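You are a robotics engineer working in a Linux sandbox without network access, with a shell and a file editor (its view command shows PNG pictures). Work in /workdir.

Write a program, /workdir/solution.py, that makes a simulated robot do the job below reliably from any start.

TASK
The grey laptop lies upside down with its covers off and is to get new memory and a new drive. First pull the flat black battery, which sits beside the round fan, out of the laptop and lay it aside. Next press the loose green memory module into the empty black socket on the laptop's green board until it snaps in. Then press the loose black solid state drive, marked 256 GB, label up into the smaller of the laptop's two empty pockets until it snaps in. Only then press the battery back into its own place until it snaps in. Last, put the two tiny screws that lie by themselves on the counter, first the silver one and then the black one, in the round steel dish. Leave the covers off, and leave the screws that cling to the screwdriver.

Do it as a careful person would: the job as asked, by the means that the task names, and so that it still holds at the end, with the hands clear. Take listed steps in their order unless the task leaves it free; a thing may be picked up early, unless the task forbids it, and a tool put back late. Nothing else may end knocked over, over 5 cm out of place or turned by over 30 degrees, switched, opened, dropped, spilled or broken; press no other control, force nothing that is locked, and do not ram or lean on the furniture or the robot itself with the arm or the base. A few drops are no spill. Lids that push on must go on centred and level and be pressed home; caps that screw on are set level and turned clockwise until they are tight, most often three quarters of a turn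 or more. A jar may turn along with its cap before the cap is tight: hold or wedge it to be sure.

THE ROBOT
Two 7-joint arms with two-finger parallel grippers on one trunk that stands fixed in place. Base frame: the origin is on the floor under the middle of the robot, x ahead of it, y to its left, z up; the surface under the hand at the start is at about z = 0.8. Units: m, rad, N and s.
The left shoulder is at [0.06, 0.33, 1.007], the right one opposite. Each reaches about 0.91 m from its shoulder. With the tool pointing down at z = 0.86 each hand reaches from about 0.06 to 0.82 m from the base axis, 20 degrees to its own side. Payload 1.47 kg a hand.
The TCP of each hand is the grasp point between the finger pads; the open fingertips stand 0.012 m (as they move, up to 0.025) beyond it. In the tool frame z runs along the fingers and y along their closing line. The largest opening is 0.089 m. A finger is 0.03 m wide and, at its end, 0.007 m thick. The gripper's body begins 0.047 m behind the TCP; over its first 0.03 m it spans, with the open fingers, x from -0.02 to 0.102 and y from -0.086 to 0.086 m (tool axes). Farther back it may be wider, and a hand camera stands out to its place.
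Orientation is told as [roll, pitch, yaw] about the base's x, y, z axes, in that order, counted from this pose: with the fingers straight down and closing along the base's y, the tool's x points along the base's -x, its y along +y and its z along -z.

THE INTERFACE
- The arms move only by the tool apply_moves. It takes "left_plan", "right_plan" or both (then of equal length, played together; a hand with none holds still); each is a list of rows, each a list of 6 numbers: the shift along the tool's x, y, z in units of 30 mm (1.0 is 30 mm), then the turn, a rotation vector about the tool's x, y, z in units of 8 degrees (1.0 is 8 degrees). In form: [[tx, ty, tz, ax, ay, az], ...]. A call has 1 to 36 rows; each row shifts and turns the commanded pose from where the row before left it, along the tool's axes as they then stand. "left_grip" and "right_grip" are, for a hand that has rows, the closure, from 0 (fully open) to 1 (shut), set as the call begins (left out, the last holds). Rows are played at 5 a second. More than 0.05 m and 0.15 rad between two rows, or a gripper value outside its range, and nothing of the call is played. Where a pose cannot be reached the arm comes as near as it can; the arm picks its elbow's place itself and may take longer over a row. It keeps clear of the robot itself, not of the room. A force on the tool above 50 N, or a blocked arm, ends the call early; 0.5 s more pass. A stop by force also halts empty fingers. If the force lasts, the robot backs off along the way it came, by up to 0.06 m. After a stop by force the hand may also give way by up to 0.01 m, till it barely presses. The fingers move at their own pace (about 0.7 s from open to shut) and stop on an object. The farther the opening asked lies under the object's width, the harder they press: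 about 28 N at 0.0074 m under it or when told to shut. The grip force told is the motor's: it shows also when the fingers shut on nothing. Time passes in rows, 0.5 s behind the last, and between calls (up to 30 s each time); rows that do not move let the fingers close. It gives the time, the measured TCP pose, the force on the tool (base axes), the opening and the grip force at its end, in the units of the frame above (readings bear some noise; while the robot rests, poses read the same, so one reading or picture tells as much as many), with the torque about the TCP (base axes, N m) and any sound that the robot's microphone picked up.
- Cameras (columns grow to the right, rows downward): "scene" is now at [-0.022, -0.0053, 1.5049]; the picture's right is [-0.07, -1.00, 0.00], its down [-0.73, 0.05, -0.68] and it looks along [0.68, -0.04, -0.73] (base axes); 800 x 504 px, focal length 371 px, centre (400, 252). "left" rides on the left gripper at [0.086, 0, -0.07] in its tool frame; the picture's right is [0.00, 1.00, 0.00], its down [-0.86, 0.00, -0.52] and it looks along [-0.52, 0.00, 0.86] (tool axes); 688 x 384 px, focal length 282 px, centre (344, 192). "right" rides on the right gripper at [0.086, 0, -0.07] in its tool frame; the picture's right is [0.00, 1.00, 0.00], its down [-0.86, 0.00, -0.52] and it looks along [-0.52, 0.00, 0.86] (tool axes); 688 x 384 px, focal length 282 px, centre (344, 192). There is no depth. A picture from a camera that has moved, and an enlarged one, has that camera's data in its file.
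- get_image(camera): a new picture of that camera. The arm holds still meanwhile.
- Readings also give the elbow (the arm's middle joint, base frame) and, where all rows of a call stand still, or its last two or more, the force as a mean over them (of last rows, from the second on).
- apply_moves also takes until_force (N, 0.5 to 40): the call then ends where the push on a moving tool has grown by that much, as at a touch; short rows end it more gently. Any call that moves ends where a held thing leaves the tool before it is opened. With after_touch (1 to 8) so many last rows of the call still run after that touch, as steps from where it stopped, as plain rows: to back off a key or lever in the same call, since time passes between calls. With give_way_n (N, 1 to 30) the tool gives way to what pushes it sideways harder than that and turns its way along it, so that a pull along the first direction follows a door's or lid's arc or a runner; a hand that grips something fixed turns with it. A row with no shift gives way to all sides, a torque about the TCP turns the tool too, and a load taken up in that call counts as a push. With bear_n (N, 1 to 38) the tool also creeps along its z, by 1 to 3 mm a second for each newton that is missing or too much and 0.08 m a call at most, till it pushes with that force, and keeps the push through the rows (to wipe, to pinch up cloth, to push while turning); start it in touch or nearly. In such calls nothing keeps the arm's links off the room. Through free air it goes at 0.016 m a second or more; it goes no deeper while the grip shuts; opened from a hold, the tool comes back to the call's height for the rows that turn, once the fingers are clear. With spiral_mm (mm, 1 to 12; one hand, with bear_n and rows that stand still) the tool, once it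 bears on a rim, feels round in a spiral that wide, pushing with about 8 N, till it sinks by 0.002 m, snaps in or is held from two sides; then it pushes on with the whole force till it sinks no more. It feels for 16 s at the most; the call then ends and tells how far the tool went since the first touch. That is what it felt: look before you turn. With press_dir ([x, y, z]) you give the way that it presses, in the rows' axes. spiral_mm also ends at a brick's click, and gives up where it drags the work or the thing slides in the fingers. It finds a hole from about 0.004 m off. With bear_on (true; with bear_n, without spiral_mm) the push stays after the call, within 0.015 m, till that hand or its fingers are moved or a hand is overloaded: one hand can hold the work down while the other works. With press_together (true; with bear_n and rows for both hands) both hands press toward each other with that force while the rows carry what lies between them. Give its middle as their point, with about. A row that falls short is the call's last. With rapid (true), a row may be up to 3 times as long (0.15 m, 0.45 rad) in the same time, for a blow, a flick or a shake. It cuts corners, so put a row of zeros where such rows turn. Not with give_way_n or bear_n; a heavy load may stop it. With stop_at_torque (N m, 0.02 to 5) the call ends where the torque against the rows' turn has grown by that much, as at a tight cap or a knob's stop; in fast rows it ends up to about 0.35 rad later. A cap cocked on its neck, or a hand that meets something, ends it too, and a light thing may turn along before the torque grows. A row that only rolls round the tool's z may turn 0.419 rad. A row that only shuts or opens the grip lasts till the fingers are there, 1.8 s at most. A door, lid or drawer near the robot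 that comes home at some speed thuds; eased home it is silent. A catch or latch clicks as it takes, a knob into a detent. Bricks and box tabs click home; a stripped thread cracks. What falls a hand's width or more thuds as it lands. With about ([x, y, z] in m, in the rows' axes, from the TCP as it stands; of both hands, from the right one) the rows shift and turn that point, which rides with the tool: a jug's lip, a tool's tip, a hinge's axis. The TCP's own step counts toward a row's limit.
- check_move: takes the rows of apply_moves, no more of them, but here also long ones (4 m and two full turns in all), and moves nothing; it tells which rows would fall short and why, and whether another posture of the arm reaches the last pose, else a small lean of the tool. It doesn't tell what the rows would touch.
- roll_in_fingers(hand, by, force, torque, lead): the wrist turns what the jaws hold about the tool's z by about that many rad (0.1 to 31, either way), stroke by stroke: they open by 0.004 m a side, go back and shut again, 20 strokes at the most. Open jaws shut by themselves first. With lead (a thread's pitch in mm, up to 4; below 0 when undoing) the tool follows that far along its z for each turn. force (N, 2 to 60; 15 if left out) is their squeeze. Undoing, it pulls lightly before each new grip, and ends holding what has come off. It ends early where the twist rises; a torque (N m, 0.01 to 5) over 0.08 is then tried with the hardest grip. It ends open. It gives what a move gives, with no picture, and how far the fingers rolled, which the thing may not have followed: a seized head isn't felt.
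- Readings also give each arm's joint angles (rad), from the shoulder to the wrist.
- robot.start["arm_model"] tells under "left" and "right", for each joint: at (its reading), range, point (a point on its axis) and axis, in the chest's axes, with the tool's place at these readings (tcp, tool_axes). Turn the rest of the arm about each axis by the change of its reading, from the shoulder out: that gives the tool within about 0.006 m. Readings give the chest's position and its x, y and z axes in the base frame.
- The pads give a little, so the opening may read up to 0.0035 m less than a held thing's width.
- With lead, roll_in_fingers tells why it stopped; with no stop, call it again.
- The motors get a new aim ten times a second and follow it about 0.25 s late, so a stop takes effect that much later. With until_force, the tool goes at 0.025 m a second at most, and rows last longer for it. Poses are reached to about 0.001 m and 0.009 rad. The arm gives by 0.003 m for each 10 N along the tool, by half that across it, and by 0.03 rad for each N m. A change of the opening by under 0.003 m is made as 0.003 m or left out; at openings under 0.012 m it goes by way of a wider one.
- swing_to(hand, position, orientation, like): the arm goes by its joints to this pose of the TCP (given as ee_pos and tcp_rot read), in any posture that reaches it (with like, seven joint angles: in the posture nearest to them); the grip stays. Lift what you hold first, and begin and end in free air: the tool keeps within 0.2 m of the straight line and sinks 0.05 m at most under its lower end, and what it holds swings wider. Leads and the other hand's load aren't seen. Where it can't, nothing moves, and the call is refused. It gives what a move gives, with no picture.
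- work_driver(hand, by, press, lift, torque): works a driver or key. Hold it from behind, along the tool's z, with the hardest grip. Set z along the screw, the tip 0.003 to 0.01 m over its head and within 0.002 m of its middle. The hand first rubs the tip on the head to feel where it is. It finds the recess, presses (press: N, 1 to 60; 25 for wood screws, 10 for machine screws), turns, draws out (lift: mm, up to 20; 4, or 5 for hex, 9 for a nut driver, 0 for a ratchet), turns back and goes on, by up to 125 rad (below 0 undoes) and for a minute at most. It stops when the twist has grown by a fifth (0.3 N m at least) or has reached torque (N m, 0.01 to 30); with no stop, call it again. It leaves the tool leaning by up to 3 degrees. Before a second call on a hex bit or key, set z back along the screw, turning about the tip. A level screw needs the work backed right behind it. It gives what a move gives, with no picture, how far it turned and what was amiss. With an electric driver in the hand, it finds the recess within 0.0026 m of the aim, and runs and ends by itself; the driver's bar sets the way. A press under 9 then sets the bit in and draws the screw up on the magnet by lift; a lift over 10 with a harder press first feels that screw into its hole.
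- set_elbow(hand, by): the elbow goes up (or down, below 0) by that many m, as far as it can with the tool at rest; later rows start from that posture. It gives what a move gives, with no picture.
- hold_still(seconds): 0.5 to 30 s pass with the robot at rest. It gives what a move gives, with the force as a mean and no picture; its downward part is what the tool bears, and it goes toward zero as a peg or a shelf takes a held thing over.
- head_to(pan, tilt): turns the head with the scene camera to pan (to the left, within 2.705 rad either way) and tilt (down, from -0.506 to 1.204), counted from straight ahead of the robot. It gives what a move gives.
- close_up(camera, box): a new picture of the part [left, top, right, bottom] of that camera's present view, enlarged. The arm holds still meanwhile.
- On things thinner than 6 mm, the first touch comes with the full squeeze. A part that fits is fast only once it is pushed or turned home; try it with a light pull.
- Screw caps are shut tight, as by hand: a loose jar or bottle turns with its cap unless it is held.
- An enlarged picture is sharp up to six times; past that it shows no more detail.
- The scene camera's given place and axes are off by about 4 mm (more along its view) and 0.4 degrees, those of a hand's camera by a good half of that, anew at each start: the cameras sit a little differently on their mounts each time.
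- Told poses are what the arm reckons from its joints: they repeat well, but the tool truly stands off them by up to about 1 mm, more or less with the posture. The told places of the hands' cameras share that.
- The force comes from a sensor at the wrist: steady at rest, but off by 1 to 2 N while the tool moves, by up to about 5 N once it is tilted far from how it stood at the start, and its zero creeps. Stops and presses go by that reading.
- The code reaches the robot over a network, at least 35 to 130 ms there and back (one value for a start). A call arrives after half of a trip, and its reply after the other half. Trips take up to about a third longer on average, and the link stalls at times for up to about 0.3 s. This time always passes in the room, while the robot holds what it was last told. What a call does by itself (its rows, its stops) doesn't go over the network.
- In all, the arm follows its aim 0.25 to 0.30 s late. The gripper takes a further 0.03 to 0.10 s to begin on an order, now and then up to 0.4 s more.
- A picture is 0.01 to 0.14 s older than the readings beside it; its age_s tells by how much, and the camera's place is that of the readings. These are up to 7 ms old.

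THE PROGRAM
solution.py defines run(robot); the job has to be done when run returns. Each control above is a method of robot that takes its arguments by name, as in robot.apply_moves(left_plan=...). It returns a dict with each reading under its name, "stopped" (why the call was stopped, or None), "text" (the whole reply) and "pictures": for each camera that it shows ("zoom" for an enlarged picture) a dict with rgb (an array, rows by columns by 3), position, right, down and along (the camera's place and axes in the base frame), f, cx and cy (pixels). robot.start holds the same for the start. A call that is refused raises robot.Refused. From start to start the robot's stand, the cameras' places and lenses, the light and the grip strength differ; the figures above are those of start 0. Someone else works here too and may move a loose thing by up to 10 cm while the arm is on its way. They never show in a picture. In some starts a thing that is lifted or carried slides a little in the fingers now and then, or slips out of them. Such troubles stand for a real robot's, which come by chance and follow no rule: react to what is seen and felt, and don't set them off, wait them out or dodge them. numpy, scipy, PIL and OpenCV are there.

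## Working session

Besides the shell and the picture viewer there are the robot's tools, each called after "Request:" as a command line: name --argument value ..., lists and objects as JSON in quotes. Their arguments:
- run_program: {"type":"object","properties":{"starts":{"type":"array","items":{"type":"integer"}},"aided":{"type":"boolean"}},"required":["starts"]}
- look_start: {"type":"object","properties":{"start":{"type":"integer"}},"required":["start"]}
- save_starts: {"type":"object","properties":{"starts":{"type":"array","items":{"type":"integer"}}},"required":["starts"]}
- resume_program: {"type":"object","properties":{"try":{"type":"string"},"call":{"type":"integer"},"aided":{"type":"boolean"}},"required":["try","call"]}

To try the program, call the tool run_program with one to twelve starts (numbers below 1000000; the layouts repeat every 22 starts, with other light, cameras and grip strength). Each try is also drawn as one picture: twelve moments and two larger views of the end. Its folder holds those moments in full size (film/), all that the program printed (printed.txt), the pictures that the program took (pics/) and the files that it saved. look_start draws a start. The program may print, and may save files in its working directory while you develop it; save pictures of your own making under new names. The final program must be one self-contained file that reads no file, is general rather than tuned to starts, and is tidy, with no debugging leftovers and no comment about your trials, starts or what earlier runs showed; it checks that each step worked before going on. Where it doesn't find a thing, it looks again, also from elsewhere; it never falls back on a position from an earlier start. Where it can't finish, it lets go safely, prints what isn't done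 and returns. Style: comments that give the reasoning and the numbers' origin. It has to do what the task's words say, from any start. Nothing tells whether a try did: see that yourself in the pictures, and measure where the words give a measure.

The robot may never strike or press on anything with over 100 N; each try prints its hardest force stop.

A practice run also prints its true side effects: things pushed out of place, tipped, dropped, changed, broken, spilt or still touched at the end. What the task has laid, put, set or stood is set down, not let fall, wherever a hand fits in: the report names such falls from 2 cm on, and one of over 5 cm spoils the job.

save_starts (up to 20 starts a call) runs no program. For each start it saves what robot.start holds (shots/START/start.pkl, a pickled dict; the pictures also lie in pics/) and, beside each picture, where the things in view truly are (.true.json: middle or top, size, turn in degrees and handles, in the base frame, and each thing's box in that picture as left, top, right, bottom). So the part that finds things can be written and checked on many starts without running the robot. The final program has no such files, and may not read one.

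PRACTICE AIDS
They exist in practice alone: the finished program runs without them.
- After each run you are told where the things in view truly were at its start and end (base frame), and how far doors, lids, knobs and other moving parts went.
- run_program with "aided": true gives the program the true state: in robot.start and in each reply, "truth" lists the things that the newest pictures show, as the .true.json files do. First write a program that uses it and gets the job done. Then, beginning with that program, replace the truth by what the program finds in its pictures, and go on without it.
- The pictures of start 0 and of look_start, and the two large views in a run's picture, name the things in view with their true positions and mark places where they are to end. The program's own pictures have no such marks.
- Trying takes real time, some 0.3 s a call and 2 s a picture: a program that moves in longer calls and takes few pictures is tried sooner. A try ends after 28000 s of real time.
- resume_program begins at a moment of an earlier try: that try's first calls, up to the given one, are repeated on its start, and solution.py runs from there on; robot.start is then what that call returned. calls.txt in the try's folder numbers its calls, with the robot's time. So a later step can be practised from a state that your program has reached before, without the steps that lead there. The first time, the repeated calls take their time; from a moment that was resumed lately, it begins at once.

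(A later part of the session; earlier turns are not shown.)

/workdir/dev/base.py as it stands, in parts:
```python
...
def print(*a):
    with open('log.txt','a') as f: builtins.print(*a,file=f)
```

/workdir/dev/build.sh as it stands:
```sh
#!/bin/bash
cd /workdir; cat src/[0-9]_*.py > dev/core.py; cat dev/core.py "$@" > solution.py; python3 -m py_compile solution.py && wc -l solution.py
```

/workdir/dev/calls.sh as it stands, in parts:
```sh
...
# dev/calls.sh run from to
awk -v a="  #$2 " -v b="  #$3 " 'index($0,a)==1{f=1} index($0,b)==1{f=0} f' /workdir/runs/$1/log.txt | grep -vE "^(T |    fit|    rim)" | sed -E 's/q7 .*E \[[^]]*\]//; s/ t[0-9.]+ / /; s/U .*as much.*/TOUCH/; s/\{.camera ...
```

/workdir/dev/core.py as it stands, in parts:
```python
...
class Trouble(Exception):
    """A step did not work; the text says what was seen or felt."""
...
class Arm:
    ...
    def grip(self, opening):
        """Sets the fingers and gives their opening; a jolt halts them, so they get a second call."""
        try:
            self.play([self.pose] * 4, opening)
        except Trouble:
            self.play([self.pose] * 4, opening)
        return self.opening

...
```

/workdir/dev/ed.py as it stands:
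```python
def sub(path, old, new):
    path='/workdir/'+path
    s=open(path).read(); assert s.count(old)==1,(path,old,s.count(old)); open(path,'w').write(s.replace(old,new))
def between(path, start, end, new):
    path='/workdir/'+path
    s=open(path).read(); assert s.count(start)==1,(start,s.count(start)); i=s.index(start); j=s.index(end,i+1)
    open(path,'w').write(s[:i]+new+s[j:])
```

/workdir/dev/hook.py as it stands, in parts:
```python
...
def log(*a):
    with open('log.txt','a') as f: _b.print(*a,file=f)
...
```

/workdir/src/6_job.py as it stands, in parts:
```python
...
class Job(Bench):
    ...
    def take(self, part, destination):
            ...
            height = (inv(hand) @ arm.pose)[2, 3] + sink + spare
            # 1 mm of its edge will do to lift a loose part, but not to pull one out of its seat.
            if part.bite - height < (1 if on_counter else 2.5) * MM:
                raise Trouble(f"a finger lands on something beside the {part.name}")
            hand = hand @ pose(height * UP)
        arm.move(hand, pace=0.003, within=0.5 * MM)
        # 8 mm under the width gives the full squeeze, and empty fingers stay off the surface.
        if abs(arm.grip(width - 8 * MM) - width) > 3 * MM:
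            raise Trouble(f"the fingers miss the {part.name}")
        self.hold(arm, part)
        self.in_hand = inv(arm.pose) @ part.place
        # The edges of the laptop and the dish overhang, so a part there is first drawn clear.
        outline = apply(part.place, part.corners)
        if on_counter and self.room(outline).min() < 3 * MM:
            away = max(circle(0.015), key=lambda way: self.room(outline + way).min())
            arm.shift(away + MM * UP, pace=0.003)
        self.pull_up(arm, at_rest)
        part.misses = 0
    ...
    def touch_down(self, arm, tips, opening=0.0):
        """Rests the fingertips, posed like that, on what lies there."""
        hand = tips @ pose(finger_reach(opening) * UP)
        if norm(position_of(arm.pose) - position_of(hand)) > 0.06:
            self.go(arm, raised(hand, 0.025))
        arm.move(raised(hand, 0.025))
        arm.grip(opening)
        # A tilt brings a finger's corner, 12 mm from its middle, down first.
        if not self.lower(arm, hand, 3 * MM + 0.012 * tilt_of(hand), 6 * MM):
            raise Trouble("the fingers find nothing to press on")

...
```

```bash
cd /workdir && awk '/> fit_in memory/{f++} /> fit_in drive/{exit} f>=2' runs/024_start154/log.txt | grep -vE "^    fit|close_up" | sed 's/q7.*E \[[^]]*\]//' | cut -c1-170 | head -48
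```

```text
> fit_in memory module @194
> find laptop @194
  #195 r n1 t266.4 [392.7 -70.  887.9] [   0.    -0.1 -177. ] F [0.3, 0.2, 0.1] w 70.0    
  #196 r n3 t267.6 [353.7 -50.6 923.9] [   0.1   16.1 -175.2] F [-0.1, 0.2, -0.4] w 70.0    
< find laptop [414.8 -45.  814.5] [0. 0. 5.]
> find memory module @197
  #198 r n1 t268.9 [326.6 -73.8 921.7] [  -0.1   16.  -176.8] F [-0.1, 0.4, -0.2] w 70.0    
  #200 r n1 t270.1 [ 332.9 -106.7  929.4] [  -0.1   16.  -173.5] F [-0.2, -0.1, -0.1] w 70.0    
< find memory module [ 395.1 -100.9  819.6] [ 0.2 -6.2  6.5]
> take memory module  @201
  #202 r n2 t271.5 [ 393.6 -101.1  888. ] [   0.2    6.1 -173.5] F [0.2, 0.3, -0.3] w 76.6    
  #203 r n1 t272.4 [ 392.3 -101.8  869.3] [  -0.3    6.3 -173.5] F [0.1, 0.2, -0.1] w 76.6    
> glance right memory module  @203
< glance memory module inhand [  2.2  -1.2 -49.9] [  -0.4    2.4 -179.9] seat [  9.2 -62.2  -1.3] [-0.1 -3.9  1.6]
  #205 r n4 t274.0 [396.9 -99.7 838.5] [   0.1    3.9 -173.5] F [-0.1, 0.3, 0.2] w 76.6    
  #206 r n1 t274.8 [397.1 -99.7 838.5] [   0.     4.  -173.5] F [-0.1, 0.2, 0.2] w 76.6    
  #207 r n11 t277.1 [397.4 -99.5 838. ] [   0.2    4.  -173.5] F [0.0, 0.8, 2.8] w 77.3  U ): the force on the tool changed by as much as was a 
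! take TROUBLE a finger lands on something beside the memory module
! fit_in TROUBLE a finger lands on something beside the memory module
> recover @207
  #208 r n3 t278.5 [ 397.2 -100.2  837.6] [  -0.1    4.  -173.5] F [0.3, 0.4, 1.1] w 86.4    
  #209 r n4 t280.0 [397.1 -99.6 862.2] [  -0.2    4.  -173.5] F [0.2, 0.6, 0.3] w 86.1    
> fit_in memory module @209
> find laptop @209
  #210 r n1 t280.8 [397.2 -99.8 888.3] [  -0.2    4.  -173.5] F [0.3, 0.1, 0.3] w 86.1    
  #211 r n2 t281.8 [351.8 -50.2 923.5] [   0.1   15.8 -174.6] F [-0.3, 0.3, -0.1] w 86.1    
< find laptop [414.3 -44.6 815.3] [0.  0.  5.1]
> find memory module @212
  #213 r n2 t283.3 [ 333.7 -106.9  928.5] [  -0.1   16.4 -173.5] F [-0.3, 0.3, 0.0] w 86.1    
< find memory module [395.2 -99.7 821.4] [-0.2 -5.7  6.6]
> take memory module  @214
  #215 r n13 t287.1 [ 389.9 -100.4  888.3] [  5.3  -0.3 -83.7] F [0.3, -0.1, -0.4] w 38.8    
  #216 r n1 t287.9 [ 389.4 -100.1  875.9] [  5.8  -0.4 -83.2] F [0.0, 0.3, 0.2] w 38.8    
> glance right memory module  @216
< glance memory module inhand [ -1.1   0.4 -55.4] [-0.   2.1 89.7] seat [  9.5 -61.3  -0.8] [-0.4 -3.7  1.5]
  #218 r n4 t289.6 [394.  -98.5 845.7] [  3.9  -0.3 -83.7] F [-0.1, 0.2, 0.0] w 38.8    
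  #219 r n10 t292.2 [393.9 -98.6 841.5] [  3.9  -0.3 -83.7] F [0.2, 0.2, 0.0] w 38.8  U  
  #220 r n1 t293.0 [394.  -98.7 840.7] [  3.4  -0.2 -83.2] F [0.3, 0.2, 0.9] w 38.8    
  #221 r n3 t294.5 [393.8 -98.6 841.2] [  3.5  -0.2 -83.5] F [0.2, 1.4, 2.7] w 30.1    
  #222 r n2 t295.5 [394.7 -98.6 845.3] [  3.5  -0.4 -83.5] F [0.0, 0.2, -0.3] w 30.1    
  #223 r n2 t296.5 [394.6 -98.6 850.1] [  3.6  -0.4 -83.5] F [0.2, -0.1, -0.2] w 30.1    
  #224 r n2 t297.5 [394.5 -99.  855.4] [  3.6  -0.4 -83.5] F [0.3, 0.2, -0.2] w 30.1    
> carry memory module  @224
  #225 r n1 t298.4 [395.6 -98.5 855.3] [ -0.5   0.6 -83.4] F [-0.2, 0.4, -0.1] w 30.1    
  #226 r n4 t299.8 [380.7 -38.4 855.2] [ -0.1   0.  -84.7] F [0.2, 0.1, -0.2] w 30.1    
> glance right memory module  @226
< glance memory module inhand [  0.5   0.1 -21. ] [-0.  -0.1 90.4] seat [ 0.4 -0.4 12.6] [0.  0.  0.6]
> set_down memory module  @228
```

```bash
cd /workdir && cat > /tmp/s.py <<'E'
import sys,glob,re;sys.path.insert(0,'/workdir/dev')
import numpy as np
def nums(s): return [float(x) for x in re.findall(r'-?\d+\.?\d*',s)]
for d in sorted(glob.glob('/workdir/runs/02[34]_*')):
    L=open(d+'/log.txt').read().split('\n')
    i=next(k for k,l in enumerate(L) if l.startswith('> take memory'))
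    top=nums([l for l in L[i:] if l.startswith('    fit')][0])[3]
    rows=[]
    for l in L[i:]:
        if l.startswith('> carry') or l.startswith('!'): break
        if re.match(r'  #\d+ r n',l):
            v=nums(l);rows.append((v[3:6],v[6:9],v[9:12],v[12],' U ' in l))
    u=next(k for k,r in enumerate(rows) if r[4]);g=next(k for k,r in enumerate(rows) if k>u and r[3]<72)
    print(d[-3:],'top',top,'touch',rows[u][0][2],rows[u][2][2],'pre',rows[g-1][0][2],'roll',rows[g-1][1][0],'dy',round(rows[g-1][0][1]-rows[u-1][0][1],1),'after',rows[g][0][2],rows[g][2],rows[g][3])
E
python3 /tmp/s.py
```

```text
135 top 806.6 touch 818.5 0.9 pre 820.9 roll 0.5 dy 0.0 after 821.3 [0.0, 0.0, 0.1] 67.6
136 top 806.8 touch 819.3 0.6 pre 822.7 roll 0.0 dy -0.1 after 822.1 [-0.6, 0.5, 1.1] 67.7
137 top 806.1 touch 819.1 0.8 pre 822.0 roll -0.2 dy 0.5 after 822.2 [0.8, 0.5, 0.6] 67.7
138 top 806.8 touch 819.5 1.0 pre 822.6 roll -0.1 dy -0.4 after 822.7 [-0.4, 0.2, 0.4] 67.7
139 top 806.4 touch 819.3 0.6 pre 822.3 roll 0.4 dy 1.4 after 822.6 [0.0, 0.1, -0.1] 67.5
140 top 805.8 touch 819.7 1.2 pre 822.0 roll -0.3 dy 0.1 after 822.0 [1.1, -1.5, 2.4] 67.6
141 top 806.6 touch 819.1 0.7 pre 821.7 roll 0.1 dy -0.4 after 821.9 [-0.1, 0.2, 2.2] 67.5
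142 top 806.2 touch 819.0 0.8 pre 821.2 roll -0.2 dy -1.3 after 821.6 [0.0, -0.6, 0.5] 67.6
143 top 806.0 touch 819.8 1.2 pre 823.0 roll -0.2 dy 0.3 after 823.2 [-0.3, 0.0, 0.5] 67.6
144 top 805.6 touch 819.1 1.1 pre 821.8 roll -0.2 dy 0.2 after 822.1 [-0.6, -0.4, 0.4] 67.5
145 top 806.7 touch 819.1 1.0 pre 822.3 roll 0.0 dy 0.3 after 822.3 [-0.4, -0.4, 0.1] 67.5
146 top 806.3 touch 819.0 1.1 pre 822.5 roll 0.3 dy 0.0 after 822.5 [-0.2, 0.2, 0.3] 67.6
147 top 805.0 touch 819.1 0.4 pre 822.4 roll 0.0 dy 1.1 after 822.5 [0.4, 0.4, -0.2] 67.6
148 top 806.1 touch 818.9 0.9 pre 822.4 roll -0.1 dy -0.6 after 822.6 [-0.4, 0.1, 2.5] 67.5
149 top 806.6 touch 819.2 1.1 pre 822.0 roll 0.4 dy 0.1 after 822.3 [-0.2, -0.3, 0.1] 67.5
150 top 806.3 touch 819.2 1.0 pre 822.2 roll -0.1 dy -0.2 after 822.4 [-0.1, 0.2, 0.4] 67.6
151 top 806.2 touch 819.5 0.5 pre 822.6 roll -0.1 dy -0.9 after 824.8 [-0.6, -0.3, 2.9] 63.4
152 top 806.4 touch 819.3 0.3 pre 822.0 roll 0.0 dy 0.0 after 822.4 [0.6, 0.2, -0.7] 67.7
153 top 805.8 touch 819.4 1.2 pre 822.7 roll 0.1 dy 0.5 after 822.5 [-0.6, 0.3, 2.4] 67.5
154 top 806.6 touch 819.2 0.8 pre 822.1 roll -0.1 dy 0.8 after 822.4 [0.0, 0.2, 0.2] 67.5
155 top 806.4 touch 819.2 0.6 pre 822.5 roll -0.1 dy -0.5 after 822.2 [0.1, -1.0, 2.1] 67.6
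156 top 805.3 touch 819.0 1.0 pre 822.3 roll -0.2 dy 0.2 after 822.5 [0.2, -0.3, 0.3] 67.6
157 top 805.4 touch 819.3 0.6 pre 822.3 roll 0.2 dy 0.1 after 822.6 [0.3, -0.2, 0.0] 67.5
158 top 806.6 touch 818.8 0.4 pre 822.0 roll -0.1 dy -0.5 after 822.1 [0.1, 0.1, 0.0] 67.7
```

```bash
cd /workdir && for n in 148 152 153 154 157 158; do echo == $n; grep -m1 -B9 "force on the tool passed" runs/024_start$n/log.txt | grep -vE "^    fit|close_up" | sed -E 's/q7 .*E \[[^]]*\]//; s/ t[0-9.]+ / /' | tr -s ' ' | cut -c1-130; done; grep -m1 "! .*passed its limit" runs/024_start158/log.txt
```

```text
== 148
> lies_on_seat memory module @253
< lies_on_seat memory module True snapped=False [ 0.8 -0.7 1.8] [0. 0. 0.1]
> press_home right memory module @253
 #254 r n1 [432.9 -40.5 871.8] [ 0. -0.3 -175. ] F [0.1, -0.1, -0.1] w 75.6 
 #255 r n3 [433. -40.4 871.8] [ 0. -0.3 -175. ] F [0.3, -0.1, -0.1] w 0.0 
 #256 r n3 [433.3 -40.3 850.7] [ 0.1 0.2 -175. ] F [0.2, 0.0, 0.0] w 0.0 
 #257 r n19 [433.3 -40.3 844.3] [ 0. 0.2 -175. ] F [0.1, 0.1, 1.2] w 0.0 U d): the force on the tool changed by as much as was 
 #258 r n1 [433.5 -40. 844.3] [ 0. 0.2 -174.9] F [-0.3, 0.1, 5.2] w 0.0 
 #259 r n1 [433.4 -39.9 843.9] [ 0. 0.3 -175. ] F [0.1, -0.3, 6.1] w 0.0 
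 #260 r n1 [433.5 -40.3 844.6] [ 0.1 0.1 -174.9] F [0.1, -0.3, 1.0] w 0.0 ): the force on the tool passed its limit at 50 N (t sna
== 152
 #242 l n1 [427.3 54.2 867.9] [ 0.1 0.3 95. ] F [0.0, 0.4, -0.1] w 78.1 
 #243 l n3 [427.5 54.6 868.1] [ 0.1 0.4 95. ] F [0.2, 0.1, -0.1] w 0.0 
 #244 l n3 [427. 55.4 847. ] [ 0. -0.1 95. ] F [-0.1, -0.1, 0.1] w 0.0 
 #245 l n1 [428.3 55.8 847.2] [-0.1 -0.1 95. ] F [-0.1, 0.1, -0.2] w 0.0 
 #246 l n1 [427.2 54.7 845.8] [ 0. -0.1 95. ] F [0.1, -0.1, 0.0] w 0.0 
 #247 l n1 [427. 55.5 847. ] [ 0. -0.1 95. ] F [0.4, 0.1, 0.0] w 0.0 
 #248 l n19 [427.4 55.4 844.1] [-0.1 -0.1 95. ] F [0.0, 0.5, 0.9] w 0.0 U ): the force on the tool changed by as much as was a 
 #249 l n1 [427.8 54.9 843.8] [-0.1 0. 95. ] F [-0.1, 0.2, 4.2] w 0.0 
 #250 l n1 [427.8 55.3 843.1] [-0.3 0.3 95. ] F [0.5, 0.3, 5.6] w 0.0 
 #251 l n1 [427.9 55.3 844.1] [-0.2 0.3 95. ] F [-0.3, 1.0, 4.0] w 0.0 : the force on the tool passed its limit at 50 N (th snap
== 153
> lies_on_seat drive @243
< lies_on_seat drive True snapped=False [-0.2 -0. 0.4] [0. 0. 0.6]
> press_home left drive @243
 #244 l n1 [427.1 56.4 868.6] [ 0.2 -0.1 94.7] F [-0.2, -0.2, -0.5] w 78.0 
 #245 l n3 [427.3 56.4 868.7] [ 0.1 -0.1 94.8] F [0.0, 0.0, -0.6] w 0.0 
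 #246 l n3 [426.4 55.7 847.2] [ 0.2 -0.1 94.8] F [0.1, -0.3, -0.7] w 0.0 
 #247 l n1 [427.2 56. 847.4] [-0.3 0.5 94.8] F [-0.2, 0.0, -0.3] w 0.0 
 #248 l n19 [427.5 56.3 843.9] [-0.3 0.4 94.8] F [-0.1, -0.1, 0.9] w 0.0 U ): the force on the tool changed by as much as was a 
 #249 l n1 [427.9 55.9 843.7] [-0.4 0.5 94.8] F [0.3, -0.3, 3.6] w 0.0 
 #250 l n1 [427.6 55.4 843.9] [-0.3 0.4 94.8] F [-1.3, 1.3, 4.3] w 0.0 : the force on the tool passed its limit at 50 N (th snap
== 154
< lies_on_seat memory module True snapped=False [ 0.3 -0.5 0.2] [0. 0. 0.1]
> press_home right memory module @233
 #234 r n1 [382.7 -39.2 870.8] [ -0.1 0. -85.4] F [0.2, 0.3, 0.1] w 38.1 
 #235 r n3 [382.6 -39.1 870.8] [ -0.1 0. -85.3] F [0.2, 0.3, 0.1] w 0.0 
 #236 r n3 [381.5 -38.9 848.5] [ 0.3 -0.1 -85.4] F [0.2, 0.0, 0.2] w 0.0 
 #237 r n1 [382.3 -39. 848.5] [ -0.2 0. -85.3] F [0.4, 0.3, 0.0] w 0.0 
 #238 r n19 [382.7 -39. 844.8] [ -0.1 0. -85.4] F [0.2, 0.2, 1.4] w 0.0 U d): the force on the tool changed by as much as was 
 #239 r n1 [382.8 -38.7 844.6] [ -0.1 0. -85.4] F [-0.2, -0.1, 4.3] w 0.0 
 #240 r n1 [383.1 -38.7 844.3] [ -0.1 0. -85.4] F [-0.7, -1.1, 6.0] w 0.0 
 #241 r n1 [382.9 -38.6 845.3] [ -0.2 -0.1 -85.4] F [-0.1, -0.9, 1.9] w 0.0 ): the force on the tool passed its limit at 50 N (t s
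== 157
 #240 l n1 [377.1 105.3 868.2] [ 0.3 0.1 94.6] F [-0.2, 0.1, -0.2] w 78.7 
 #241 l n3 [377.2 105.3 867.8] [ 0.3 0.1 94.6] F [-0.3, 0.0, -0.3] w 0.0 
 #242 l n3 [377.5 105.7 846.5] [-0.1 0.1 94.7] F [0.1, -0.1, -0.1] w 0.0 
 #243 l n19 [377.4 105. 843.8] [-0.1 0.2 94.7] F [-0.1, 0.0, 1.2] w 0.0 U ): the force on the tool changed by as much as was a 
 #244 l n1 [377.7 104.3 843.8] [-0.2 0.3 94.6] F [0.1, 0.1, 4.5] w 0.0 
 #245 l n1 [377.6 104.3 843.4] [-0.3 0.3 94.7] F [0.7, -0.2, 5.7] w 0.0 
 #246 l n1 [378. 104.7 843.4] [-0.3 0.4 94.7] F [-0.6, 0.9, 10.0] w 0.0 
 #247 l n1 [378.1 104.9 843. ] [-0.4 0.5 94.6] F [0.2, 0.1, 11.8] w 0.0 
 #248 l n1 [378.1 104.8 842.9] [-0.5 0.5 94.7] F [-0.4, 0.8, 15.0] w 0.0 
 #249 l n1 [377.9 105. 844.1] [-0.3 0.4 94.7] F [-1.3, 1.7, 2.5] w 0.0 : the force on the tool passed its limit at 50 N (th snap
== 158
 #198 r n1 [431.1 -39.8 871.6] [ -0.1 0.1 -175.2] F [0.1, 0.3, 0.0] w 75.5 
 #199 r n3 [430.8 -39.3 871.7] [ -0.1 0.1 -175.2] F [0.0, 0.1, -0.2] w 0.0 
 #200 r n3 [431.4 -39.4 849.6] [ 0.5 -0.1 -175.1] F [-0.2, 0.3, -0.1] w 0.0 
 #201 r n1 [431.3 -39.5 849.6] [ -0.1 0. -175.1] F [0.3, 0.1, -0.2] w 0.0 
 #202 r n1 [430. -39.7 850.7] [ 0. 0. -175.1] F [0.1, 0.4, -0.3] w 0.0 
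 #203 r n1 [431.9 -39.1 849.9] [ -0.1 0. -175.1] F [0.2, 0.3, -0.3] w 0.0 
 #204 r n19 [431.9 -38.6 844.2] [ 0. 0. -175.1] F [0.2, 0.1, 1.0] w 0.0 U d): the force on the tool changed by as much as was 
 #205 r n1 [432.3 -38.5 844.1] [ -0.1 0. -175.1] F [-0.4, -0.2, 4.2] w 0.0 
 #206 r n1 [432.2 -38.4 843.7] [ -0.1 0.1 -175.1] F [-0.2, -0.3, 5.6] w 0.0 
 #207 r n1 [433.2 -38.4 844.1] [ -0.1 0. -175.1] F [-0.1, -0.2, 0.6] w 0.0 ): the force on the tool passed its limit at 57 N (t sn
! press_home TROUBLE stopped in row 1 (right hand): the force on the tool passed its limit at 57 N (the readings are from after the stop); the commanded pose is now the measured one
```

```bash
cd /workdir && for d in runs/0*; do [ -f $d/log.txt ] && awk '/^!/{if(!p)print;p=1;next}{p=0}' $d/log.txt | grep "passed its limit" | sed -E 's/^! ([a-z_]+) .*limit at ([0-9]+) N.*/\1 \2/'; done | sort | uniq -c; cat runs/0*/log.txt | grep -c "^> press_home"
```

```text
      1 pinch 189
      1 pinch 59
      1 pinch 63
     21 press_home 50
      2 press_home 51
      2 press_home 57
      1 steady_laptop 50
      2 take 50
109
```

```bash
cd /workdir && cat > /tmp/e.py <<'E'
import sys; sys.path.insert(0,'/workdir/dev')
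from ed import *
sub('src/6_job.py','''            raise Trouble(f"the fingers miss the {part.name}")
''','''            arm.grip(opening)
            raise Trouble(f"the fingers miss the {part.name}")
''')
E
python3 /tmp/e.py; dev/build.sh dev/hook.py
```

```text
1408 solution.py
```

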